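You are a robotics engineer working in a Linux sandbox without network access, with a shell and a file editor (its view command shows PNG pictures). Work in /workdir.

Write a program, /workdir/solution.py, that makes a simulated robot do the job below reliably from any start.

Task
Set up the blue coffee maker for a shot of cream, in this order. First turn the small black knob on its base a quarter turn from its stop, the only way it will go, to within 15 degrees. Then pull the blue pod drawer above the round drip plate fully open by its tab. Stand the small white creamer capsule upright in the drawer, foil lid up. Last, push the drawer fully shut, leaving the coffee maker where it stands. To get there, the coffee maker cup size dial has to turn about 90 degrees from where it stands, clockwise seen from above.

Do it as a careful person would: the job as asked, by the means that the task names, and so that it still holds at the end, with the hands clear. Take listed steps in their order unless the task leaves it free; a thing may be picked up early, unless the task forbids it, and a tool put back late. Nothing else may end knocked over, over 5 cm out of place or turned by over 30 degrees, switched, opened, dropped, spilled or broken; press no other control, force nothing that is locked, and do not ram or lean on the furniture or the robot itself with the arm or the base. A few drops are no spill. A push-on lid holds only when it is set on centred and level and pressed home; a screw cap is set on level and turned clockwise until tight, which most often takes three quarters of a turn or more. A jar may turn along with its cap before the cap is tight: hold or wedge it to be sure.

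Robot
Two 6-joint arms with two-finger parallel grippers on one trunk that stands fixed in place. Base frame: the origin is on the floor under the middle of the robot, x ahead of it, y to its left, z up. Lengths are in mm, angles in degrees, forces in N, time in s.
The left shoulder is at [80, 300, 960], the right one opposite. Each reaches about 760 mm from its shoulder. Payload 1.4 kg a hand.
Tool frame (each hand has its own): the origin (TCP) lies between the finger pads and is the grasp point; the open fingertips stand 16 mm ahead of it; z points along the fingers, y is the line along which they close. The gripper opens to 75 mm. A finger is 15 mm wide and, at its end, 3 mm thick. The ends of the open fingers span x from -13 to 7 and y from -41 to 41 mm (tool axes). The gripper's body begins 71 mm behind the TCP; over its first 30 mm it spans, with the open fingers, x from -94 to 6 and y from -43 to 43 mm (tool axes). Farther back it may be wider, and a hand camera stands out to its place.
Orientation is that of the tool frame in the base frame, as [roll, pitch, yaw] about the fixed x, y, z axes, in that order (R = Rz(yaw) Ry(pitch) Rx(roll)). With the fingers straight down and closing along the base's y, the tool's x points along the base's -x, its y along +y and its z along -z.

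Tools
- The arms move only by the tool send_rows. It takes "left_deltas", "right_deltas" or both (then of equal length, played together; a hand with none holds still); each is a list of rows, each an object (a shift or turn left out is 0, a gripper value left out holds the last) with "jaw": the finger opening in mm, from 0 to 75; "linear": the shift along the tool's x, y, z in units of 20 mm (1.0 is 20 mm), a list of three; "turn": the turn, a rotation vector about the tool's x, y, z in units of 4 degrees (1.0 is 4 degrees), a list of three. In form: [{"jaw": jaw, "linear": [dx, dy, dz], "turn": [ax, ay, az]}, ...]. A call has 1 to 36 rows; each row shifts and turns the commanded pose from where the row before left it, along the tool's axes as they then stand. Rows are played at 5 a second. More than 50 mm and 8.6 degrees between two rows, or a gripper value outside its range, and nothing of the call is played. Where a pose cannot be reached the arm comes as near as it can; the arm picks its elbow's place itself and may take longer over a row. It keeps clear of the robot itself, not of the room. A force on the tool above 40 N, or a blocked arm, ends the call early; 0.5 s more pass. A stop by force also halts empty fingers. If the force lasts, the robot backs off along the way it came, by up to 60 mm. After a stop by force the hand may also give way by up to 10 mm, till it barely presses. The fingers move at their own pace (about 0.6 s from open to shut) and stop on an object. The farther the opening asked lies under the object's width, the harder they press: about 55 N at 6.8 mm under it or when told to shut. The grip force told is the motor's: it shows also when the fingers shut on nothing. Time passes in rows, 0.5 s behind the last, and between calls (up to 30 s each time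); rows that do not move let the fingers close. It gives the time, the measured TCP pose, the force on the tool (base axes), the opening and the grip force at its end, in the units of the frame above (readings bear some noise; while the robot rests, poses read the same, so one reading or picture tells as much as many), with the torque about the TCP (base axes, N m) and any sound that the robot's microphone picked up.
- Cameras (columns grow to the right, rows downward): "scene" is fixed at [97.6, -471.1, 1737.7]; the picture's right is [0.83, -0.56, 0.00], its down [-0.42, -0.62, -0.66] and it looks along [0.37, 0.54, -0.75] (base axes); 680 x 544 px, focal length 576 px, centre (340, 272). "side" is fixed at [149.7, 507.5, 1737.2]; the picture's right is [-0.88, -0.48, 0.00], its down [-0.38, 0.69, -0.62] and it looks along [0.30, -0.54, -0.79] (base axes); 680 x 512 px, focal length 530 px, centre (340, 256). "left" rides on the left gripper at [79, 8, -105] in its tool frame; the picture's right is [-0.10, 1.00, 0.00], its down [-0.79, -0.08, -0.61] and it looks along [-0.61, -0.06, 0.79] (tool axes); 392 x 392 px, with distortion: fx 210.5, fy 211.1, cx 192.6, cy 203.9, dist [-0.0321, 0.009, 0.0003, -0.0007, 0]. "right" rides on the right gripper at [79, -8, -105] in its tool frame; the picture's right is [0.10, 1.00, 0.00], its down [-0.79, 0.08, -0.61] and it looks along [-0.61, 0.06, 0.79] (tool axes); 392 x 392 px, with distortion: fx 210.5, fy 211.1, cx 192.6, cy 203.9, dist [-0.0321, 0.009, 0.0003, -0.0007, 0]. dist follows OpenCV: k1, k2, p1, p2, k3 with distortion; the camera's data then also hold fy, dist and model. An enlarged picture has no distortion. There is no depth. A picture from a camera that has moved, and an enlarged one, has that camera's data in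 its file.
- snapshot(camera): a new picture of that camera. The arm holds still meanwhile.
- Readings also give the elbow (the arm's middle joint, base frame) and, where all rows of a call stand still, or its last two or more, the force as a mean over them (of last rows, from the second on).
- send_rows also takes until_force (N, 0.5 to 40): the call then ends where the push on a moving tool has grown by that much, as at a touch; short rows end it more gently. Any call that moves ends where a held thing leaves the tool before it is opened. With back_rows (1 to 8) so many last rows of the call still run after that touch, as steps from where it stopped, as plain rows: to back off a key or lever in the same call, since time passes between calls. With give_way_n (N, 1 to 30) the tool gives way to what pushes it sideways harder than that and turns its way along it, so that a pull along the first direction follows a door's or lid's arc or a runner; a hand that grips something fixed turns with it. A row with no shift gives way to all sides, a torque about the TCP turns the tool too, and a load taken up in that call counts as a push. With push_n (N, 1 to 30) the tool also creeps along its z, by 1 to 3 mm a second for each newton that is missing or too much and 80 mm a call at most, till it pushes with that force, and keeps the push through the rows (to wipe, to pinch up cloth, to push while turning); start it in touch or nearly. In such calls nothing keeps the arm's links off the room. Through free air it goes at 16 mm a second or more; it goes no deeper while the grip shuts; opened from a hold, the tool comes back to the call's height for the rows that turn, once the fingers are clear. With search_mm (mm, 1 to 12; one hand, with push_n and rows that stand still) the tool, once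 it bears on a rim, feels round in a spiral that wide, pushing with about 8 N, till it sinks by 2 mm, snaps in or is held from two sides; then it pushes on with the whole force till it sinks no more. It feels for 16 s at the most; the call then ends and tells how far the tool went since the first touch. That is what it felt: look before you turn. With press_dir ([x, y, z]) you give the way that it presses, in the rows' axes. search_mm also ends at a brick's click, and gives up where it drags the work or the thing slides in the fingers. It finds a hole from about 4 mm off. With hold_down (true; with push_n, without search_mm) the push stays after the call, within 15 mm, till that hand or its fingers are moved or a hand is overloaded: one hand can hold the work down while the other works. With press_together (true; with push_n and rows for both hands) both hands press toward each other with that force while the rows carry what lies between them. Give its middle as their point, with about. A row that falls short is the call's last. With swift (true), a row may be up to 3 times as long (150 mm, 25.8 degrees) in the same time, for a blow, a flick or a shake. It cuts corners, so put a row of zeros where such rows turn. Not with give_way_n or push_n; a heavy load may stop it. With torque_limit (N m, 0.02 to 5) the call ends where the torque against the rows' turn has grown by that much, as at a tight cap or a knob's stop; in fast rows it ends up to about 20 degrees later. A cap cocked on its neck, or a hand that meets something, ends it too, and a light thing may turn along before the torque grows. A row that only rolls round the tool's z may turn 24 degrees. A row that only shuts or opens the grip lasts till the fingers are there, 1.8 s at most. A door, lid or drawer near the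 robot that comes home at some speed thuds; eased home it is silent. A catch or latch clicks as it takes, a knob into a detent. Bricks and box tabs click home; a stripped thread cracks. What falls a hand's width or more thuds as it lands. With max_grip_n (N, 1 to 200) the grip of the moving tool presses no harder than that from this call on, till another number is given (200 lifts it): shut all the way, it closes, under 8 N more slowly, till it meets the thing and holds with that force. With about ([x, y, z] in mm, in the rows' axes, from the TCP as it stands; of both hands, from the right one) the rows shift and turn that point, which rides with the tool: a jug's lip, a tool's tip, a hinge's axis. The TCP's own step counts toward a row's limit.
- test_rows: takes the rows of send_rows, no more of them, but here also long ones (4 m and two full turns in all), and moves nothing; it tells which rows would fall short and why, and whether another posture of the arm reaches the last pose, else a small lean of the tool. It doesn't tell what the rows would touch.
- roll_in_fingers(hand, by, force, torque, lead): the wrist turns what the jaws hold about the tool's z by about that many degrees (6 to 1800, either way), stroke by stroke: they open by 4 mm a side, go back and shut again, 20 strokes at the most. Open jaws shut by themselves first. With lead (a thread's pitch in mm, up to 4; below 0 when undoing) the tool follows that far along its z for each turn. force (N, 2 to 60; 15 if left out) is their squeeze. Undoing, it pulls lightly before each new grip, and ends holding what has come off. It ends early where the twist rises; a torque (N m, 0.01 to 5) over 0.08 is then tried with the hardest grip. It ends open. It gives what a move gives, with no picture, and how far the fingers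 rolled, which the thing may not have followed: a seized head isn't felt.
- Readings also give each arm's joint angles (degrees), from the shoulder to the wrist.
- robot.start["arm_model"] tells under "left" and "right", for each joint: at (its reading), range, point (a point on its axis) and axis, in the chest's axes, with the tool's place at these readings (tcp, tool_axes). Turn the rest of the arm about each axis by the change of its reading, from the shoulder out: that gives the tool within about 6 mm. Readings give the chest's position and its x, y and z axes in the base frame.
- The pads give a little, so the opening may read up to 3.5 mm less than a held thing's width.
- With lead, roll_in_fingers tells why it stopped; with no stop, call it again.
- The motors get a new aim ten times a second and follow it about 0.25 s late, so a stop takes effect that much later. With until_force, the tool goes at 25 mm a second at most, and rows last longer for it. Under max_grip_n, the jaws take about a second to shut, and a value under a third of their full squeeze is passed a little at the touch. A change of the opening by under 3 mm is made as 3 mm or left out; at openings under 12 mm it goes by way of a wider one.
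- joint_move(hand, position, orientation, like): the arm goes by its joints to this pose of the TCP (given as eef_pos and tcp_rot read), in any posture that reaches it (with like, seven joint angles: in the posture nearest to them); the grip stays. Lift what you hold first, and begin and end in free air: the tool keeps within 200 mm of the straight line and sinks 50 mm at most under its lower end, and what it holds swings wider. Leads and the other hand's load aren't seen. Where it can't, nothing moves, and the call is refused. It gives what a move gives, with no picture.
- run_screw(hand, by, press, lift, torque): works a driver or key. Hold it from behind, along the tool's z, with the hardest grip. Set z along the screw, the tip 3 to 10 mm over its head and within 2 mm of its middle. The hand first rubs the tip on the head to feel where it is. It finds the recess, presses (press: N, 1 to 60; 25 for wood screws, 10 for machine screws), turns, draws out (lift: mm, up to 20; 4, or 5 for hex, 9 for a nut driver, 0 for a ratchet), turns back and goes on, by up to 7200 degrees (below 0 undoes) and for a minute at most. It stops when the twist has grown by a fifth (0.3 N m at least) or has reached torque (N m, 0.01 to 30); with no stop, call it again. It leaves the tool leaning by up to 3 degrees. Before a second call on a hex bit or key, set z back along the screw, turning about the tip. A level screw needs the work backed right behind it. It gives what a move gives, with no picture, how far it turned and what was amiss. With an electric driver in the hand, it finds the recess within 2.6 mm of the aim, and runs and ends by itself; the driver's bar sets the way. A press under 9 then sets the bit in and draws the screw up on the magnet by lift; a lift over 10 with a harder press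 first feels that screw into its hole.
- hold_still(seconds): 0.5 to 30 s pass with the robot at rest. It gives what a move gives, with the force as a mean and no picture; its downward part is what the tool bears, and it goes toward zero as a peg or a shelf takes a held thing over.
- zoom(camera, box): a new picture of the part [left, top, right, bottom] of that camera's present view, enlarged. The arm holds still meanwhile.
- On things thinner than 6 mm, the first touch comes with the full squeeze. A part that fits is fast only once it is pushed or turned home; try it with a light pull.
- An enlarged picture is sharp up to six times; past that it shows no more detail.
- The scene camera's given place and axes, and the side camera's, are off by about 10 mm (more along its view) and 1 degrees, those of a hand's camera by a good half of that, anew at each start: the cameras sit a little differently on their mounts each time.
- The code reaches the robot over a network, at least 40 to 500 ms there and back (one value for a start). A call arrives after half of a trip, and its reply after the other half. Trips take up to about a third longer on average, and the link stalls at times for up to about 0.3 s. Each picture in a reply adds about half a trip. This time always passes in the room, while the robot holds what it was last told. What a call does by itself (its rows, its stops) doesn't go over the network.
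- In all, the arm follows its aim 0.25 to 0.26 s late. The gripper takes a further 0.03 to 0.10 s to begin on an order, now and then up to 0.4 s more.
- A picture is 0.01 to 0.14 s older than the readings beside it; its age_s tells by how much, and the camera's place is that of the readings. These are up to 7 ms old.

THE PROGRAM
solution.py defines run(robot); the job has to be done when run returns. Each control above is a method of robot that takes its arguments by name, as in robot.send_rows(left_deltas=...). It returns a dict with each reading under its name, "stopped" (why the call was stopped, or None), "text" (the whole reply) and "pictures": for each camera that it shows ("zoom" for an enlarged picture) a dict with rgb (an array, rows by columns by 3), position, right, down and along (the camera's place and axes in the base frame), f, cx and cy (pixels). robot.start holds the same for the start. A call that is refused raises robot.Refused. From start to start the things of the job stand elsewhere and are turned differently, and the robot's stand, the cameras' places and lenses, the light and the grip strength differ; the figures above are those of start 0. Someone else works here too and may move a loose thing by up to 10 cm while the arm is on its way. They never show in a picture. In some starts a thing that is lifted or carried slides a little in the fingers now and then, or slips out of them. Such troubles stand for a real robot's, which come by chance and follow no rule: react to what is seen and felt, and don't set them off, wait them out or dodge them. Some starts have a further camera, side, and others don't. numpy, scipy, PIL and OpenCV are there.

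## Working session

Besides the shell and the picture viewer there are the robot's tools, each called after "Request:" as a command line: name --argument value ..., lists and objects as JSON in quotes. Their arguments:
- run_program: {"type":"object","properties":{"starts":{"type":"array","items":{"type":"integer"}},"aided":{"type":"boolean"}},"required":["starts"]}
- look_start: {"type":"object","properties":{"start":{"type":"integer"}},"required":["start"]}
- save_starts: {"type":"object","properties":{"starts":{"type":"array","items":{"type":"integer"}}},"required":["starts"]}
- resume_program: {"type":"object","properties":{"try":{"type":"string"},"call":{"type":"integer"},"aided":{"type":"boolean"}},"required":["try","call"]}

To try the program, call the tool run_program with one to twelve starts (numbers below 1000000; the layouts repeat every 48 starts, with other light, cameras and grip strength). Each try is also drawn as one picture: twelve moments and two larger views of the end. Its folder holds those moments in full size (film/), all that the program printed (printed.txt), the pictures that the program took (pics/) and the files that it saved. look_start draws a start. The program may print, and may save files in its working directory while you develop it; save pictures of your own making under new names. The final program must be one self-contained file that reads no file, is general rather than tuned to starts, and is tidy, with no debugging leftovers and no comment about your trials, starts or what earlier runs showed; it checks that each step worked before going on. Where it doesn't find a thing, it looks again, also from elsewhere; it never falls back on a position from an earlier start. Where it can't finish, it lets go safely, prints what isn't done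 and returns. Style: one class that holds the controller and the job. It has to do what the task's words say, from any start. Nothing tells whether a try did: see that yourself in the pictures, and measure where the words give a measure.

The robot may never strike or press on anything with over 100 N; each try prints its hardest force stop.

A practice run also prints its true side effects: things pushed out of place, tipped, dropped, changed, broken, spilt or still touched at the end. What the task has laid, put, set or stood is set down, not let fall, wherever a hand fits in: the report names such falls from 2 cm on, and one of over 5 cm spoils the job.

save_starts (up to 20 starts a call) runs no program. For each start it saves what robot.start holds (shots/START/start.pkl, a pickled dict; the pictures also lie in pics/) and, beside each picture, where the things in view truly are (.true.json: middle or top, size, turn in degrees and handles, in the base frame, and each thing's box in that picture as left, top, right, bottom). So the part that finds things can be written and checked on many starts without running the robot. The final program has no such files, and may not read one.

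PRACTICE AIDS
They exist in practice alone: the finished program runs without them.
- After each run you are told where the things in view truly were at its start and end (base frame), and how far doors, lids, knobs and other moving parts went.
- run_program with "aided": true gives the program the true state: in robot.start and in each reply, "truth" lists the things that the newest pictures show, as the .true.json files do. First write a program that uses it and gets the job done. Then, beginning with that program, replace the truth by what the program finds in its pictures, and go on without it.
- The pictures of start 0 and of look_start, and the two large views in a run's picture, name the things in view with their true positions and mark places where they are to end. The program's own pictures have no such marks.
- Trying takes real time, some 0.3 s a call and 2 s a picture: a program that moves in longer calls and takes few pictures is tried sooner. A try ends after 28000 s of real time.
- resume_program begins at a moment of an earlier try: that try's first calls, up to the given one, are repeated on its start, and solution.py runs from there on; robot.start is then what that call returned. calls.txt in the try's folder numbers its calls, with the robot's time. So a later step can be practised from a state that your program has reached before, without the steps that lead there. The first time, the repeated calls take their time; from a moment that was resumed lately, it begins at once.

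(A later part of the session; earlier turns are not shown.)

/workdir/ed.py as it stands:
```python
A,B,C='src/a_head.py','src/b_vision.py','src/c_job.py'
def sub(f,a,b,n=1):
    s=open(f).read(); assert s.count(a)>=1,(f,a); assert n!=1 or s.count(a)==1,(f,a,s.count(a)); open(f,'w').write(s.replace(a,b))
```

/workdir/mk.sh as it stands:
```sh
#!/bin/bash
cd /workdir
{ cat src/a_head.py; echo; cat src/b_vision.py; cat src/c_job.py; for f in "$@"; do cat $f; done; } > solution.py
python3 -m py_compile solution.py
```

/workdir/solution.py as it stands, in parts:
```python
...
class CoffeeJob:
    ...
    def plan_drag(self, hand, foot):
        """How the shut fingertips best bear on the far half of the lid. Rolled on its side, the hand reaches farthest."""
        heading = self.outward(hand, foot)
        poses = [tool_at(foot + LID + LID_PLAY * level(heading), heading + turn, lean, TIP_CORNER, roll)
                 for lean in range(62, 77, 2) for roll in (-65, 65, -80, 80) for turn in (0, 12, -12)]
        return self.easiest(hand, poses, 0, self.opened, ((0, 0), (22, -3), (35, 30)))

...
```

```bash
cd /workdir && sed -n '420,900p' src/c_job.py
```

```text
                            spread(6, 6, 0.5, 0.2, 0.2, 0.2), 30)
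                if found.quality > 0.55 and shows_print(close, found.camera):
                    return (camera @ inverse(found.camera))[:3, 3]
        return None

    def find_capsule(self):
        """Notes where the capsule stands, in the open drawer or on the counter; None where no camera shows it."""
        floor, self.foot = TRAY_FLOOR - [self.opened, 0, 0], None
        for name in self.viewpoints():
            view = self.close_up(name, floor, 110) if self.opened > 60 else None
            self.foot = view and self.spot_capsule(name, view, floor, 33)
            if self.foot is None:
                self.foot = self.spot_capsule(name, self.overview(name), np.array([-20, -60, COUNTER]), 300)
            if self.foot is not None:
                return

    def sight_capsule(self, hand, foot, doubt):
        """Where the hand's camera sees the capsule stand, within some mm of where it is expected, or None."""
        view, camera = self.close_up(hand, foot + LID / 2, 40 + doubt), self.camera(hand)
        if view is None:
            return None
        reach = 2 * doubt * view.f / np.linalg.norm(foot - camera[:3, 3])
        fits = [fit(view, capsule_edges(), shifted(camera, -foot), spread(doubt, doubt, 2.5, 1, 1, 0.1), reach, [scale])
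                for scale in (0.94, 1, 1.06)]
        found = max(fits, key=lambda found: found.quality)
        return carried(camera @ inverse(found.camera), FLANGE) - FLANGE if found.quality > 0.6 else None

    def feel_load(self, hand):
        if not 24 < self.width(hand) < 42:
            self.arms[hand].load = None
            raise RuntimeError(f"the {hand} hand does not hold the capsule")

    def check_load(self, hand):
        """Makes sure that the fingers hold the capsule, and notes how it sits in them."""
        self.feel_load(hand)
        arm = self.arms[hand]
        load, arm.load = arm.load, None
        view = self.close_up(hand, carried(self.tool(hand) @ load, LID / 2), 45)
        found = fit(view, capsule_edges(), inverse(load) @ arm.mount, spread(3, 3, 3, 6, 6, 6), 30)
        arm.load = arm.mount @ inverse(found.camera) if found.quality > 0.68 else load

    # ------------------------------------------------------------ the dial

    def stroke(self, degrees):
        """Takes the knob, turns it clockwise by some degrees and lets go."""
        hand = "left"
        self.reach(hand, tool_at(KNOB, -28 + degrees / 2, 65, KNOB_PAD))
        if not 15 < self.grip(hand, 0, 20) < 24:
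            raise RuntimeError("the fingers missed the knob")
        start, pivot = self.tool(hand), pose_of(KNOB)
        self.follow(hand, [pivot @ pose_of(rotation=spin([0, 0, -angle])) @ inverse(pivot) @ start
                           for angle in np.linspace(0, degrees + np.sign(degrees), 12)[1:]])
        self.turned -= spin_of(self.tool(hand)[:3, :3] @ start[:3, :3].T)[2]
        self.grip(hand, 32)

    def swing(self, heading):
        """Turns the open hand about the knob."""
        now = heading_of(self.tool("left"))
        self.follow("left", [tool_at(KNOB, angle, 65, KNOB_PAD) for angle in np.linspace(now, heading, 8)[1:]])

    def dial_is_set(self):
        """Judges the dial's turn by its mark where that is seen, and else by how far the hand has turned it."""
        angles = self.read_dial()
        if angles:
            if self.dial_stop is None:
                self.dial_stop = angles[0] + self.turned
            self.turned = min((wrapped(self.dial_stop - angle) for angle in angles), key=lambda a: abs(a - self.turned))
        return abs(self.turned - 90) < 7

    def turn_dial(self):
        """Turns the knob in strokes short enough for the arm's reach."""
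        hand, near = "left", backed(tool_at(KNOB, -15, 65, KNOB_PAD), 45, 25)
        self.orient(hand)
        self.travel(hand, near, 32)
        self.confirm(hand)
        for count in range(int(np.ceil(abs(90 - self.turned) / 33)), 0, -1):
            self.stroke(np.clip((90 - self.turned) / count, -35, 35))
            self.swing(-15)
        self.move(hand, near, pace=10)

    # ------------------------------------------------------------ the drawer

    def drawer_is_at(self, goal, tolerance, cameras=None):
        opened = self.read_drawer(cameras or self.viewpoints())
        if opened is not None:
            self.opened = np.clip(opened, 0, TRAVEL)
        return abs(self.opened - goal) < tolerance

    def slide(self, hand, way, distance):
        """Moves the tool along the drawer's runner, gently at the end, until it has gone so far or stalls.

        Each further call within a step urges it on a little more. Gives how far the tool went.
        """
        start, command, gone, stalls = self.tool(hand), 0.0, 0.0, 0
        while gone < distance and stalls < 2 + self.urge and command < distance + 45:
            left = distance - gone
            step = left - 12 if left > 25 else max(left - 2, 2.5)
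            self.follow(hand, between(*(shifted(start, [way * x, 0, 0]) for x in (command, command + step)), 4, 1))
            command, before, gone = command + step, gone, way * (self.tool(hand) - start)[0, 3]
            stalls += left < 6 and gone - before < 0.3 * step
            if way > 0 and left < 25 and "click" in self.reading["text"]:
                break
        self.urge += 1
        return gone

    def face_drawer(self, hand, pose):
        """Looks at the coffee maker from behind a pose at the drawer, and comes to a stand-off before that pose."""
        self.orient(hand)
        self.travel(hand, self.leaned(hand, tool_at(TAB - [self.opened + 75, -10, 5], -8, 62)), 44)
        self.confirm(hand)
        self.move(hand, backed(pose, 42, 0), pace=12)
        self.settle(hand, backed(pose, 42, 0), 3, 1)

    def open_drawer(self):
        """Takes the tab by its sides and pulls the drawer out to its stop."""
        hand = "left"
        poses = [tool_at(TAB, heading, lean, TAB_PAD) for lean in (72, 76, 80, 85, 90) for heading in (-4, -10)]
        grasp = shifted(self.easiest(hand, poses, 44, 0).pose, [-self.opened, 0, 0])
        self.face_drawer(hand, grasp)
        self.reach(hand, grasp)
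        if not 20 < self.grip(hand, 0, 25) < 30:
            raise RuntimeError("the fingers missed the drawer's tab")
        self.opened = min(self.opened + self.slide(hand, -1, TRAVEL - self.opened + 1 + self.urge), TRAVEL)
        self.grip(hand, 44)
        self.move(hand, backed(self.tool(hand), 45, 0), pace=10)

    def shut_drawer(self):
        """Pushes on the drawer's front with a finger on either side of the tab."""
        hand = "left"
        touch = tool_at(DRAWER_FACE - [self.opened, 0, 0], 0, 86, FINGERTIP)
        self.face_drawer(hand, touch)
        self.move(hand, backed(touch, 6, 0), pace=6)
        self.settle(hand, backed(touch, 6, 0), 2.5, 1)
        self.slide(hand, 1, DRAWER_FACE[0] - carried(self.tool(hand), FINGERTIP)[0] + 3 + 2 * self.urge)
        self.opened = np.clip(DRAWER_FACE[0] - carried(self.tool(hand), FINGERTIP)[0], 0, TRAVEL)
        self.move(hand, backed(self.tool(hand), 50, 0), pace=10)

    # ------------------------------------------------------------ the capsule

    def pick(self, hand, foot):
        """Takes the capsule by its flange and lifts it a little."""
        self.orient(hand)
        arm, plan = self.arms[hand], self.plan_pick(hand, foot, self.opened)
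        hold = shifted(plan.pose, -foot)
        self.travel(hand, backed(plan.pose, 55, 40), PICK_WIDTH)
        self.confirm(hand)
        for doubt, back, up in ((10, 22, 14), (5, 6, 4), (3, 0, 0)):
            foot = self.sight_capsule(hand, foot, doubt)
            if foot is None:
                self.move(hand, backed(self.tool(hand), 20, 35), pace=8)
                raise RuntimeError("the capsule is not where it was seen")
            self.move(hand, backed(shifted(hold, foot), back, up), pace=5)
        self.settle(hand, shifted(hold, foot), 2, 1)
        self.foot = foot
        miss = (self.tool(hand) - hold)[:3, 3] - foot
        if np.linalg.norm(miss[:2]) > 5 or not -8 < miss[2] < 5:
            raise RuntimeError(f"the {hand} hand does not get to the capsule")
        self.grip(hand, 0, 10)
        arm.load = inverse(self.tool(hand)) @ pose_of(foot)
        arm.load[1, 3] = 0
        self.move(hand, backed(self.tool(hand), 8, 16), pace=4)
        self.check_load(hand)

    def poised(self, hand, foot, pose):
        """The pose with the given one's bearing at which the held capsule just touches down at a place."""
        load = pose @ self.arms[hand].load
        return shifted(pose, foot - np.r_[load[:2, 3], carried(load, CAPSULE_POINTS)[:, 2].min()])

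    def set_down(self, hand, target):
        self.move(hand, shifted(target, [0, 0, 6]), pace=4)
        self.move(hand, target, pace=3)
        self.settle(hand, target, 2.5, 1)
        self.grip(hand, self.width(hand) + 11)
        self.arms[hand].load = None

    def put_on_counter(self, hand, place):
        """Stands the held capsule on the counter, as upright as the arm can hold it there."""
        heading, load = heading_of(self.plan_pick(hand, place, self.opened).pose), self.arms[hand].load
        poses = [self.poised(hand, place, tool_at(place, heading, lean)) for lean in range(20, 61, 2)]
        merits = np.minimum(self.room(hand, poses, 48, []), [min(self.slack(hand, pose), AMPLE) for pose in poses])
        pose = poses[np.argmax(merits + 4 * np.minimum(merits, 0) - [0.7 * tilt_of(pose @ load) for pose in poses])]
        self.travel(hand, backed(pose, 6, 16))
        self.look(hand)
        self.check_load(hand)
        self.set_down(hand, self.poised(hand, place, pose))
        self.foot = place
        self.move(hand, backed(self.tool(hand), 55, 20), pace=8)

    def drag(self, hand):
        """Draws the capsule toward the arm, in short strokes with the fingertips on its lid, until it can be gripped."""
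        self.orient(hand)
        outward = level(self.outward(hand, self.foot))
        hold = shifted(self.plan_drag(hand, self.foot).pose, -self.foot)
        self.travel(hand, backed(shifted(hold, self.foot), 35, 30), 0)
        for _ in range(8):
            self.confirm(hand)
            self.foot = self.sight_capsule(hand, self.foot, 10)
            if self.foot is None:
                raise RuntimeError("the capsule is not where it was seen")
            if self.plan_pick(hand, self.foot, self.opened).merit > 5:
                return
            above = shifted(hold, self.foot + [0, 0, 9])
            self.move(hand, above, pace=5)
            self.settle(hand, above, 2, 1)
            tip = carried(self.tool(hand), TIP_CORNER) - self.foot - LID
            if np.linalg.norm(tip[:2]) > LID_PLAY + 3 or tip @ outward < -2:
                raise RuntimeError(f"the {hand} hand does not get to the capsule")
            pressed, stroke = shifted(self.tool(hand), [0, 0, -tip[2] - 6]), -(tip @ outward + LID_PLAY + 3) * outward
            self.move(hand, pressed, shifted(pressed, stroke), shifted(pressed, stroke + [0, 0, 20]), pace=3)
            self.foot = self.foot + 0.6 * stroke
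            self.move(hand, backed(shifted(hold, self.foot), 35, 30), pace=6)

    def ferry(self):
        """Brings the capsule, low over the counter or on it, to a better place."""
        hand = self.errand.hand
        if self.plan_pick(hand, self.foot, self.opened).merit < -9:
            return self.drag(hand)
        self.pick(hand, self.foot)
        self.put_on_counter(hand, self.errand.place)

    def put_in_drawer(self, hand):
        floor, pose = TRAY_FLOOR - [self.opened, 0, 0], self.plan_place(hand).pose
        self.travel(hand, self.leaned(hand, backed(self.poised(hand, floor, pose), 8, 52)))
        self.look(hand)
        self.check_load(hand)
        if tilt_of(pose @ self.arms[hand].load) > 35:
            raise RuntimeError("the capsule has turned in the fingers")
        if not self.drawer_is_at(TRAVEL, 9, [*self.fixed, hand]):
            raise RuntimeError("the drawer is no longer open")
        above = self.leaned(hand, shifted(self.poised(hand, floor, pose), [0, 0, 20]))
        self.move(hand, above, pace=5)
        self.look(hand)
        self.feel_load(hand)
        self.set_down(hand, self.poised(hand, floor, pose))
        self.foot, self.placed = None, True
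        self.move(hand, self.leaned(hand, backed(self.tool(hand), 10, 42)), pace=6)

    def plan_errand(self):
        """Which hand takes the capsule, and where to: None for the drawer, or a place on the counter nearer to it."""
        placing = {hand: 2 * self.plan_place(hand).merit for hand in SIDES}

        def loading(foot):
            merits = {hand: min(self.plan_pick(hand, foot, TRAVEL).merit, placing[hand], AMPLE) for hand in SIDES}
            return max(merits.items(), key=lambda item: item[1])

        hand, merit = loading(self.foot)
        errand, enough = SimpleNamespace(hand=hand, place=None), merit + 7
        if enough < AMPLE:
            hand = max(SIDES, key=lambda hand: self.plan_pick(hand, self.foot, self.opened).merit)
            for place in HANDOVERS:
                merit = min(loading(place)[1], self.plan_pick(hand, place, self.opened).merit)
                if merit > enough and np.linalg.norm(place - self.foot) > 12:
                    errand, enough = SimpleNamespace(hand=hand, place=place), merit + 3
        return errand

    def capsule_is_at_hand(self):
        self.find_capsule()
        if self.foot is None:
            raise LookupError("no upright capsule was found")
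        self.errand = self.plan_errand()
        return self.errand.place is None

    def capsule_is_in_drawer(self):
        """Whether the capsule is seen in the drawer, or was set down there and is seen nowhere else."""
        self.find_capsule()
        if self.foot is None and not self.placed:
            raise LookupError("no upright capsule was found")
        return self.foot is None or self.foot[2] > TRAY_FLOOR[2] - 10

    def load_capsule(self):
        """Does what is next needed to get the capsule into the drawer."""
        self.placed = False
        if not self.drawer_is_at(TRAVEL, 8):
            return self.open_drawer()
        self.errand = self.plan_errand()
        if self.errand.place is not None:
            return self.ferry()
        self.pick(self.errand.hand, self.foot)
        self.put_in_drawer(self.errand.hand)

    # ------------------------------------------------------------ the whole

    def let_go(self):
        """Frees the hands wherever they are. A capsule that is still held is first set down where it came from."""
        for hand, arm in self.arms.items():
            if arm.load is not None and self.grip(hand, 0, 10) > 24:
                self.put_on_counter(hand, self.foot)
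            arm.load = None
            if self.reading[hand + "_gripper_force"] > 3:
                self.grip(hand, min(self.width(hand) + 12, WIDE))

    def clear_hands(self):
        self.let_go()
        for hand in SIDES:
            self.park(hand)

    def persist(self, is_done, act, tries):
        """Acts, and after any trouble starts afresh, until the pictures show that a step is done.

        Gives up after so many tries, or after three fruitless searches with all cameras.
        """
        trouble, fruitless, self.urge = "it did not come out right", 0, 0
        for attempt in range(tries + 1):
            try:
                self.clear_hands()
                self.survey()
                if is_done():
                    return
                if attempt < tries:
                    act()
            except LookupError as error:
                trouble, fruitless = error, fruitless + 1
                if fruitless == 3:
                    break
            except (RuntimeError, self.robot.Refused) as error:
                trouble = error
        raise RuntimeError(trouble)

    def run(self):
        steps = [("turn the dial a quarter turn", self.dial_is_set, self.turn_dial, 4),
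                 ("bring the capsule within reach", self.capsule_is_at_hand, self.ferry, 6),
                 ("open the drawer", lambda: self.drawer_is_at(TRAVEL, 4), self.open_drawer, 4),
                 ("stand the capsule in the drawer", self.capsule_is_in_drawer, self.load_capsule, 8),
                 ("shut the drawer", lambda: self.drawer_is_at(0, 1.5), self.shut_drawer, 4)]
        try:
            self.find_machine()
            while steps:
                self.persist(*steps[0][1:])
                del steps[0]
        except (RuntimeError, self.robot.Refused) as error:
            print(f"Not done: {'; '.join(step[0] for step in steps)}. Reason: {error}.")
        try:
            self.clear_hands()
        except (RuntimeError, self.robot.Refused) as error:
            print(f"The hands are not clear of the work. Reason: {error}.")


def run(robot):
    CoffeeJob(robot).run()
```

```bash
cd /workdir && cat src/b_vision.py
```

```text
# ---------------------------------------------------------------- pictures

# Weights of the step in log red, green and blue across the edge of something blue, and of something dark.
BLUE_STEP = np.array([-1.0, 0.0, 1.0])
DARK_STEP = np.full(3, -1 / 6)


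def camera_of(picture):
    """Pose of a picture's camera as it is given, in the base frame."""
    left, _, right = np.linalg.svd(np.array([picture["right"], picture["down"], picture["along"]], float).T)
    return pose_of(picture["position"], left @ right)


def view_of(picture):
    rgb = cv2.GaussianBlur(picture["rgb"].astype(np.float32), (0, 0), 0.8)
    return SimpleNamespace(f=picture["f"], centre=np.array([picture["cx"], picture["cy"]]), rgb=rgb,
                           logs=np.log(rgb + 12), size=np.array(rgb.shape[1::-1]),
                           hidden=np.zeros(rgb.shape[:2], np.uint8))


def project(view, camera, points):
    local = (points - camera[:3, 3]) @ camera[:3, :3]
    return view.centre + view.f * local[..., :2] / np.maximum(local[..., 2:], 1)


def rays(view, camera, pixels):
    return np.c_[(pixels - view.centre) / view.f, np.ones(len(pixels))] @ camera[:3, :3].T


def sample(image, pixels):
    return cv2.remap(image, pixels.astype(np.float32), None, cv2.INTER_LINEAR, borderMode=cv2.BORDER_REPLICATE)


def in_sight(view, pixels, border=6):
    inside = ((pixels > border) & (pixels < view.size - 1 - border)).all(-1)
    index = np.clip(np.round(pixels).astype(int), 0, view.size - 1)
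    return inside & (view.hidden[index[..., 1], index[..., 0]] == 0)


def hide(view, camera, points, margin):
    """Marks the part of a view that a convex body covers as telling nothing."""
    hull = cv2.convexHull(project(view, camera, points).astype(np.int32))
    cv2.fillConvexPoly(view.hidden, hull, 1)
    cv2.polylines(view.hidden, [hull], True, 1, int(2 * margin) + 1)


def first_hit(parts, view, camera, pixels):
    """Index of the solid that each pixel shows, or -1."""
    directions = rays(view, camera, pixels)
    depth, index = np.full(len(pixels), np.inf), np.full(len(pixels), -1)
    for number, part in enumerate(parts):
        corners = project(view, camera, part.corners)
        near = np.flatnonzero(((pixels >= corners.min(0)) & (pixels <= corners.max(0))).all(1))
        slope = directions[near] @ part.planes[:, :3].T
        meets = -(part.planes[:, :3] @ camera[:3, 3] + part.planes[:, 3]) / np.where(slope == 0, 1e-9, slope)
        enters, leaves = np.where(slope < 0, meets, 0).max(1), np.where(slope >= 0, meets, np.inf).min(1)
        hit = (enters < leaves) & (enters < depth[near])
        depth[near[hit]], index[near[hit]] = enters[hit], number
    return index


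def contours(parts, view, camera, drawn=None, gap=5):
    """Visible outlines of solids: points, outward picture normals, and the materials inside and outside."""
    found = []
    for number in range(len(parts)) if drawn is None else drawn:
        corners = parts[number].corners
        pixels = project(view, camera, corners)
        start = cv2.convexHull(pixels.astype(np.float32), returnPoints=False)[:, 0]
        end = np.roll(start, -1)
        sides = pixels[end] - pixels[start]
        lengths = np.linalg.norm(sides, axis=1) + 1e-9
        run = np.r_[0, np.cumsum(lengths)]
        at = np.linspace(0, run[-1], int(np.clip(run[-1] / gap, 24, 600)), endpoint=False)
        side = np.searchsorted(run, at, "right") - 1
        normals = sides[side, ::-1] * [1, -1] / lengths[side, None]
        normals *= np.sign(np.sum(normals * (pixels[start[side]] - pixels[start].mean(0)), 1))[:, None]
        first, last, share = corners[start[side]], corners[end[side]], (at - run[side]) / lengths[side]
        depths = [np.maximum((points - camera[:3, 3]) @ camera[:3, 2], 1) for points in (first, last)]
        share = share * depths[0] / (share * depths[0] + (1 - share) * depths[1])
        found.append(np.c_[first + share[:, None] * (last - first), normals, np.full(len(at), number)])
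    found = np.vstack(found)
    points, normals, numbers = found[:, :3], found[:, 3:5], found[:, 5]
    pixels = project(view, camera, points)
    hits = first_hit(parts, view, camera, np.vstack([pixels + k * normals for k in (-0.3, 0.7, -2.5, 2.5)]))
    hits = hits.reshape(4, -1)
    inner, outer, deep, wide = np.array([part.material for part in parts] + [AIR])[hits]
    keep = (hits[0] == numbers) & (inner == deep) & (outer == wide) & (inner != outer)
    return points[keep], normals[keep], inner[keep], outer[keep]


def blue_edges(parts, drawn=None):
    """Edge model of where blue parts meet anything else. Its normals point away from the blue."""
    def outline(view, camera):
        points, normals, inner, outer = contours(parts, view, camera, drawn)
        keep = (inner == BLUE) | (outer == BLUE)
        return points[keep], (normals * np.where(inner == BLUE, 1, -1)[:, None])[keep]
    return SimpleNamespace(outline=outline, step=BLUE_STEP, gain=1, pivot=MIDDLE)


def capsule_edges(drawn=None, gain=2.2):
    """Edge model of the capsule, on a ground of any colour."""
    def outline(view, camera):
        points, normals, _, outer = contours(CAPSULE, view, camera, drawn, gap=4)
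        return points[outer == AIR], normals[outer == AIR]
    return SimpleNamespace(outline=outline, step=None, gain=gain, pivot=np.array([0, 0, CAPSULE_HEIGHT]))


def finger_edges(width):
    """Edge model of the dark fingers in their own hand's camera."""
    def outline(view, camera):
        points, normals = [], []
        for side, line in zip((1, -1), on_both_fingers(FINGER_OUTLINE, width)):
            for first, last, count in zip(line, line[1:], (14, 10, 3, 5, 20)):
                along = np.diff(project(view, camera, np.array([first, last])), axis=0)[0]
                points.append(first + (np.arange(count)[:, None] + 0.5) / count * (last - first))
                normals.append(np.tile(side * along[::-1] * [-1, 1] / np.linalg.norm(along), (count, 1)))
        return np.vstack(points), np.vstack(normals)
    return SimpleNamespace(outline=outline, step=DARK_STEP, gain=1, pivot=np.array([79.0, 0, -105]))


def find_edges(view, model, camera, reach):
    """Looks along each outline normal for the edge: points, normals, offsets in pixels and strengths from 0 to 1."""
    points, normals = model.outline(view, camera)
    pixels = project(view, camera, points)
    seen = in_sight(view, pixels)
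    points, normals, pixels = points[seen], normals[seen], pixels[seen]
    if not len(points):
        return points, normals, np.zeros(0), np.zeros(0)
    offsets = np.arange(-reach - 3, reach + 4)
    probes = pixels[:, None] + offsets[:, None] * normals[:, None]
    across = (normals[:, ::-1] * [1, -1])[:, None]
    logs, rgb = (sum(sample(image, probes + k * across) for k in (-1, 0, 1)) / 3 for image in (view.logs, view.rgb))
    middle = np.arange(3, len(offsets) - 3)
    steps = sum(logs[:, middle - k] - logs[:, middle + k] for k in (1, 2, 3)) / 3
    steps = model.gain * (np.abs(steps).max(2) if model.step is None else steps @ model.step)
    best = np.argmax(np.minimum(steps, 0.25 + 0.2 * steps) * (1 - 0.3 * (offsets[middle] / reach) ** 2), 1)
    rows = np.arange(len(points))
    profile = rgb[rows[:, None], middle[best, None] + np.arange(-3, 4)]
    profile -= profile[:, -1:]
    inside = np.einsum("ijk,ik->ij", profile, profile[:, 0]) / (np.sum(profile[:, 0] ** 2, 1, keepdims=True) + 1e-6)
    return (points, normals, offsets[middle[best]] + np.clip(inside, 0, 1).sum(1) - 3.5,
            np.clip((steps[rows, best] - 0.04) / 0.12, 0, 1))


def sensitivity(view, camera, points, normals, pivot):
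    """Pixels along the normals for each mm and degree that the model moves about its pivot."""
    local = (points - camera[:3, 3]) @ camera[:3, :3]
    depth = np.maximum(local[:, 2:], 1)
    pull = np.c_[normals, -np.sum(normals * local[:, :2] / depth, 1)] * view.f / depth @ camera[:3, :3].T
    return np.c_[pull, np.radians(np.cross(points - pivot, pull))]


def displaced(camera, motion, pivot):
    """The camera in the frame of a model that has made a motion (shift, rotation vector) about its pivot."""
    rotation = spin(motion[3:])
    return inverse(pose_of(pivot + motion[:3] - rotation @ pivot, rotation)) @ camera


def motion_between(camera, later, pivot):
    change = camera @ inverse(later)
    return np.r_[carried(change, pivot) - pivot, spin_of(change[:3, :3])]


def edge_field(view, step, blur, gain=1):
    """Direction of the colour step at each pixel, with a length near 1 on clear edges."""
    logs = cv2.GaussianBlur(view.logs, (0, 0), blur)
    slopes = np.stack([cv2.Sobel(logs, -1, 1, 0), cv2.Sobel(logs, -1, 0, 1)], -1) * blur / 8
    if step is None:
        strongest = np.argmax(np.sum(slopes ** 2, -1), -1)[..., None, None]
        field = np.take_along_axis(slopes, strongest, 2)[:, :, 0]
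    else:
        field = -np.einsum("ijkl,k->ijl", slopes, step)
    field /= np.linalg.norm(field, axis=2, keepdims=True) + 0.03 / gain
    field[view.hidden > 0] = 0
    field[[0, -1]] = field[:, [0, -1]] = 0
    return field


def match(view, model, camera, reach, scales, rolls=(0,), blur=3):
    """Best shifted, scaled and rolled copy of the outline: its score, points and pixels."""
    points, normals = model.outline(view, camera)
    every = len(points) // 250 + 1
    points, normals = points[::every], normals[::every]
    if len(points) < 8:
        return 0.0, points, None
    pixels, field = project(view, camera, points), edge_field(view, model.step, blur, model.gain)
    axis = np.arange(-(reach // blur), reach // blur + 1) * blur
    shifts = np.array(list(itertools.product(axis, axis)))
    best = (-np.inf,)
    for scale, roll in itertools.product(scales, rolls):
        turn = spin([0, 0, roll])[:2, :2].T
        copies = pixels.mean(0) + scale * (pixels - pixels.mean(0)) @ turn + shifts[:, None]
        index = np.clip(np.round(copies).astype(int), 0, view.size - 1)
        agreement = np.einsum("ijk,jk->ij", field[index[..., 1], index[..., 0]], normals @ turn)
        scores = (np.abs(agreement) if model.step is None else agreement).mean(1)
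        if scores.max() > best[0]:
            best = scores.max(), points, copies[np.argmax(scores)]
    return best


def align(view, model, prior, stiffness, points, pixels):
    """The camera near the prior one that shows the points at the pixels."""
    camera = prior
    for _ in range(4):
        slopes = np.vstack([sensitivity(view, camera, points, np.tile(axis, (len(points), 1)), model.pivot)
                            for axis in np.eye(2)])
        misses = (pixels - project(view, camera, points)).T.ravel()
        weight = 0.3 / len(points)
        pull = weight * slopes.T @ misses - stiffness @ motion_between(prior, camera, model.pivot)
        camera = displaced(camera, np.linalg.solve(weight * slopes.T @ slopes + stiffness, pull), model.pivot)
    return camera


def refine(view, model, camera, prior, stiffness):
    """Draws the outline onto the picture's edges. The quality is the share of it that ends on a clear edge."""
    result = SimpleNamespace(camera=camera, quality=0.0, count=0, information=np.zeros((6, 6)))
    for reach in (10, 7, 5, 4, 3, 3):
        points, normals, offsets, strengths = find_edges(view, model, camera, reach)
        if len(points) < 12:
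            return SimpleNamespace(camera=camera, quality=0.0, count=0, information=np.zeros((6, 6)))
        slopes = sensitivity(view, camera, points, normals, model.pivot)
        drift, motion = motion_between(prior, camera, model.pivot), np.zeros(6)
        for spread in np.maximum(reach / np.array([1, 2, 3, 4, 4]), 1.3):
            weights = 0.15 * strengths / (1 + ((offsets - slopes @ motion) / spread) ** 2) ** 2
            information = slopes.T @ (slopes * weights[:, None])
            motion = np.linalg.solve(information + stiffness, slopes.T @ (weights * offsets) - stiffness @ drift)
        camera = displaced(camera, motion, model.pivot)
        quality = np.mean(strengths * (np.abs(offsets - slopes @ motion) < 1.6))
        result = SimpleNamespace(camera=camera, quality=quality, count=len(points), information=information)
    return result


def fit(view, model, prior, covariance, reach, scales=(0.94, 1, 1.06), rolls=(0,)):
    """Fits an edge model both from the prior camera and from the best match within reach; gives the better fit."""
    stiffness = np.linalg.inv(covariance)
    starts = [prior]
    _, points, pixels = match(view, model, prior, int(reach), scales, rolls)
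    if pixels is not None:
        starts.append(align(view, model, prior, stiffness, points, pixels))
    return max((refine(view, model, start, prior, stiffness) for start in starts), key=lambda found: found.quality)


def spread(*deviations):
    """Covariance matrix of independent errors."""
    return np.diag(np.square(np.array(deviations, float)))


def search_machine(view, camera, opened):
    """Looks for the coffee maker among the blue patches of a whole picture: the camera in its frame, or None."""
    blueness = cv2.GaussianBlur(view.logs @ BLUE_STEP, (0, 0), 2)
    mask = cv2.morphologyEx(np.uint8(blueness > np.median(blueness) + 0.22), cv2.MORPH_OPEN, np.ones((5, 5)))
    _, _, stats, centres = cv2.connectedComponentsWithStats(mask)
    model, loose = blue_edges(machine_parts(opened)), np.linalg.inv(spread(300, 300, 300, 1, 1, 6))
    best = None
    for patch in 1 + np.argsort(-stats[1:, cv2.CC_STAT_AREA])[:4]:
        if stats[patch, cv2.CC_STAT_AREA] < 500:
            break
        depth = view.f * 165 / np.sqrt(stats[patch, cv2.CC_STAT_AREA])
        middle = camera[:3, 3] + depth * rays(view, camera, centres[patch][None])[0]
        guesses = []
        for yaw in range(-72, 73, 12):
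            turn = spin([0, 0, yaw])
            prior = inverse(pose_of(middle - turn @ [25, 0, 130], turn)) @ camera
            guesses.append((prior, *match(view, model, prior, 45, 1.07 ** np.arange(-5, 6))))
        for prior, _, points, pixels in sorted(guesses, key=lambda guess: -guess[1])[:3]:
            if pixels is not None:
                start = align(view, model, prior, loose, points, pixels)
                found = refine(view, model, start, start, loose)
                if best is None or found.quality > best.quality:
                    best = found
        if best is not None and best.quality > 0.5:
            break
    return best.camera if best is not None and best.quality > 0.35 else None


def flattened(view, camera, middle, half, pitch):
    """A level square about a point as seen from above: its colours, which of them are seen, and their places."""
    axis = np.arange(-half, half + pitch / 2, pitch)
    places = np.asarray(middle, float) + np.stack([*np.meshgrid(axis, axis), np.zeros((len(axis),) * 2)], -1)
    pixels = project(view, camera, places)
    return sample(view.rgb, pixels), in_sight(view, pixels, 1), places


def pointer_angle(view, camera):
    """Heading of the white mark on the knob, or None where it is not clearly seen."""
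    top = np.r_[KNOB[:2], KNOB_TOP]
    rgb, seen, places = flattened(view, camera, top, 16, 0.2)
    offsets, grey = places[..., :2] - top[:2], rgb.min(2)
    radius = np.linalg.norm(offsets, axis=2)
    thin = cv2.morphologyEx(grey, cv2.MORPH_TOPHAT, cv2.getStructuringElement(cv2.MORPH_ELLIPSE, (25, 25)))
    bright = np.percentile(thin[radius < 8], 97)
    if not seen[radius < 9].all() or bright < 0.6 * np.median(grey[radius < 7]) + 20:
        return None
    _, labels = cv2.connectedComponents(np.uint8((thin > bright / 2) & (radius < 9.5)))
    central = labels[(radius < 7) & (labels > 0)]
    if not len(central):
        return None
    mark = offsets[labels == np.bincount(central).argmax()]
    if not 6 < len(mark) * 0.04 < 35:
        return None
    variances, axes = np.linalg.eigh(np.cov(mark.T))
    middle, axis = mark.mean(0), axes[:, 1] * np.sign(axes[:, 1] @ mark.mean(0))
    if variances[1] < 2.5 * variances[0] or axis @ middle < 0.8 * np.hypot(*middle):
        return None
    return bearing(axis)


def drawer_opening(view, camera):
    """How far the drawer's front stands out, or None where it is not clearly seen."""
    stiffness, best = np.linalg.inv(spread(8, 1.5, 1.5, 0.3, 0.3, 0.3)), (0, 0, None)
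    for opened in np.linspace(0, TRAVEL, 13):
        model = blue_edges(machine_parts(opened), DRAWER_FRONT)
        found = refine(view, model, camera, camera, stiffness)
        if found.quality * found.count > best[0] * best[1]:
            best = found.quality, found.count, opened - motion_between(camera, found.camera, TAB - [opened, 0, 0])[0]
    return best[2] if best[0] > 0.45 else None


def disc_candidates(view, camera, middle, half, count):
    """Places in a level square where a bright disc of the capsule lid's size may lie, the likeliest first."""
    pitch = 1.5
    rgb, seen, places = flattened(view, camera, middle, half + 25, pitch)
    flat = SimpleNamespace(logs=np.log(rgb + 12), hidden=np.uint8(~seen))
    field, grey = edge_field(flat, None, 1), rgb.mean(2)
    rim, face = np.zeros(grey.shape), []
    for heading in range(0, 360, 15):
        outward = level(heading)[:2]
        at_rim, within = (tuple(-np.round(outward[::-1] * radius / pitch).astype(int)) for radius in (19, 14.5))
        rim += np.abs(np.roll(field @ outward, at_rim, (0, 1))) / 24
        face.append(np.roll(grey, within, (0, 1)))
    score = rim * np.clip(np.percentile(face, 25, axis=0) / np.percentile(view.rgb, 95) / 0.65, 0, 1) ** 2
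    score[np.abs(places - middle).max(2) > half] = 0
    peaks = (score == maximum_filter(score, 15)) & (score > 0.3)
    return places[peaks][np.argsort(-score[peaks])[:count]]


def shows_print(view, camera):
    """Whether a capsule seen from above bears the dark print of its foil lid on an even, light ground."""
    rgb, _, places = flattened(view, camera, [0, 0, CAPSULE_HEIGHT], 18, 0.3)
    grey, radius = rgb.mean(2), np.linalg.norm(places[..., :2], axis=2)
    ground = np.percentile(grey[radius < 17], 70)
    dark = grey < 0.75 * ground
    return ground > 60 and 0.06 < dark[radius < 11].mean() < 0.7 and dark[(radius > 16) & (radius < 17.5)].mean() < 0.3
```

```bash
cd /workdir && cat > e1.py <<'EOF'
exec(open('ed.py').read())
sub(C, '"""How the shut fingertips best bear on the far half of the lid. Rolled on its side, the hand reaches farthest."""', '"""How the shut fingertips best bear on the lid\'s far half. Rolled on its side, the hand reaches farthest."""')
sub(C, '"""Draws the capsule toward the arm, in short strokes with the fingertips on its lid, until it can be gripped."""', '"""Draws the capsule nearer, in short strokes with the fingertips on its lid, until it can be gripped."""')
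EOF
python3 e1.py && ./mk.sh && awk 'length>120{print FILENAME": "FNR": "length}' solution.py; ls; cat src/z_debug.py | head -120
```

```text
__pycache__
ba.pkl
base.py
dev.py
e1.py
ed.py
kin.py
lg.sh
mk.sh
mo.py
mont.py
pics
runs
shots
sim.py
solution.py
solution_v1.py
src
src_v1
start0
t1.py
t10.py
t11.py
t12.py
t13.py
t14.py
t15.py
t16.py
t17.py
t18.py
t19.py
t2.py
t20.py
t21.py
t22.py
t23.py
t24.py
t25.py
t3.py
t30.py
t31.py
t4.py
t5.py
t6.py
t7.py
t8.py
t9.py
tab.py
vis.py


# ---- development wrapper
import pickle, traceback, time
np.set_printoptions(precision=1, suppress=True, linewidth=200)
_AIM = {}; _MOV = []; _N = [0]; _LOG = []
def _overlay(view, model, camera, tag):
    im = np.clip(view.rgb, 0, 255).astype(np.uint8)[..., ::-1].copy()
    im[view.hidden > 0] = im[view.hidden > 0] * 0.85 + np.array([0, 0, 25])
    p, n, o, s = find_edges(view, model, camera, 3)
    for q, oo, ss in zip(project(view, camera, p), o, s):
        cv2.circle(im, tuple(int(x + 0.5) for x in q), 1, (0, 255, 0) if ss > 0.5 and abs(oo) < 1.6 else (0, 0, 255), -1)
    cv2.putText(im, tag, (3, 14), 0, 0.45, (0, 255, 255), 1)
    return im
_fit = fit
def fit(view, model, prior, *a, **k):
    f = _fit(view, model, prior, *a, **k); _N[0] += 1
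    who = traceback.extract_stack()[-2].name
    print('   fit#%d %s q%.2f n%d motion' % (_N[0], who, f.quality, f.count), motion_between(prior, f.camera, model.pivot))
    cv2.imwrite('fit%03d.jpg' % _N[0], _overlay(view, model, f.camera, '%d %s %.2f' % (_N[0], who, f.quality)))
    _LOG.append(dict(n=_N[0], who=who, rgb=view.raw, f=view.f, centre=view.centre, hidden=np.packbits(view.hidden), prior=prior, camera=f.camera, quality=f.quality, opened=_JOB[0].opened))
    return f
_view_of = view_of
def view_of(picture):
    v = _view_of(picture); v.raw = picture['rgb']; return v
_JOB = [None]
def _hl(T):
    return '%s h%.1f l%.1f r%.1f' % (T[:3, 3], np.degrees(np.arctan2(T[1, 1], T[0, 1])) - 90, np.degrees(np.arccos(-T[2, 2])), np.degrees(np.arcsin(T[2, 1])))
class Dev(CoffeeJob):
    def send(self, hand, aims, jaw=None, **options):
        ok = super().send(hand, aims, jaw, **options); r = self.reading
        q = self.joints(hand); cmd = solve(self.arms[hand].chain, self.arms[hand].aim, q)[0]
        _MOV.append(dict(hand=hand, t=r['t'], n=len(aims), q=q, cmd=cmd, F=np.r_[r[hand + '_wrist_force'], r[hand + '_torque']], g=r[hand + '_gripper_force']))
        snd = [l for l in r['text'].split('\n') if any(w in l.lower() for w in ('sound', 'click', 'thud', 'heard'))]
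        who = [f.name for f in traceback.extract_stack() if f.name not in ('send', 'follow', 'move', 'method')][-1]
        miss = (self.tool(hand) - _AIM[0])[:3, 3] if _AIM.get(0) is not None else ''; _AIM[0] = None
        print('t%.1f %s %s n%d' % (r['t'], who, hand[0], len(aims)), _hl(self.tool(hand)), 'miss', miss, 'e', cmd - q, 'el%.0f' % q[2], 'F', np.array(r[hand + '_wrist_force']).round(), 'w', r[hand + '_width'], r[hand + '_gripper_force'], r['stopped'] or '', *snd)
        if not ok: print('TEXT', r['text'][:600])
        return ok
    def follow(self, hand, poses, *a, **k):
        _AIM[0] = poses[-1]; return super().follow(hand, poses, *a, **k)
    def look(self, hand):
        a = self.tool(hand); v = super().look(hand); b = self.tool(hand)
        print('      look', hand[0], '' if v else 'FAILED', 'shift', (b - a)[:3, 3], spin_of(b[:3, :3] @ a[:3, :3].T))
        return v
def _traced(name):
    def method(self, *a, **k):
        try: r = getattr(CoffeeJob, name)(self, *a, **k)
        except (RuntimeError, LookupError) as e:
            print('!!', name, e); _ERR.append('%s: %s' % (name, str(e)[:50])); raise
        if name in _QUIET: return r
        print('>>', name, *[x for x in a if isinstance(x, (str, int, float))], '->', np.round(r, 1) if isinstance(r, float) else r,
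              *([_hl(self.tool(a[0]) @ self.arms[a[0]].load @ np.diag([-1, 1, -1, 1])), self.arms[a[0]].load[:3, 3]] if name == 'check_load' else []))
        return r
    setattr(Dev, name, method)
_ERR = []
_QUIET = "turn_dial open_drawer shut_drawer load_capsule ferry drag".split()
for _n in 'read_dial read_drawer spot_capsule sight_capsule check_load slide capsule_is_in_drawer plan_errand survey'.split() + _QUIET:
    if hasattr(CoffeeJob, _n): _traced(_n)
def run(robot):
    job = _JOB[0] = Dev(robot); t0 = time.process_time()
    try: job.run()
    finally:
        pickle.dump(_MOV, open('mov.pkl', 'wb')); pickle.dump(_LOG, open('fits.pkl', 'wb')); print((' ' * 1499 + '\n') * 2); print('cpu %.0f' % (time.process_time() - t0), _ERR)
```

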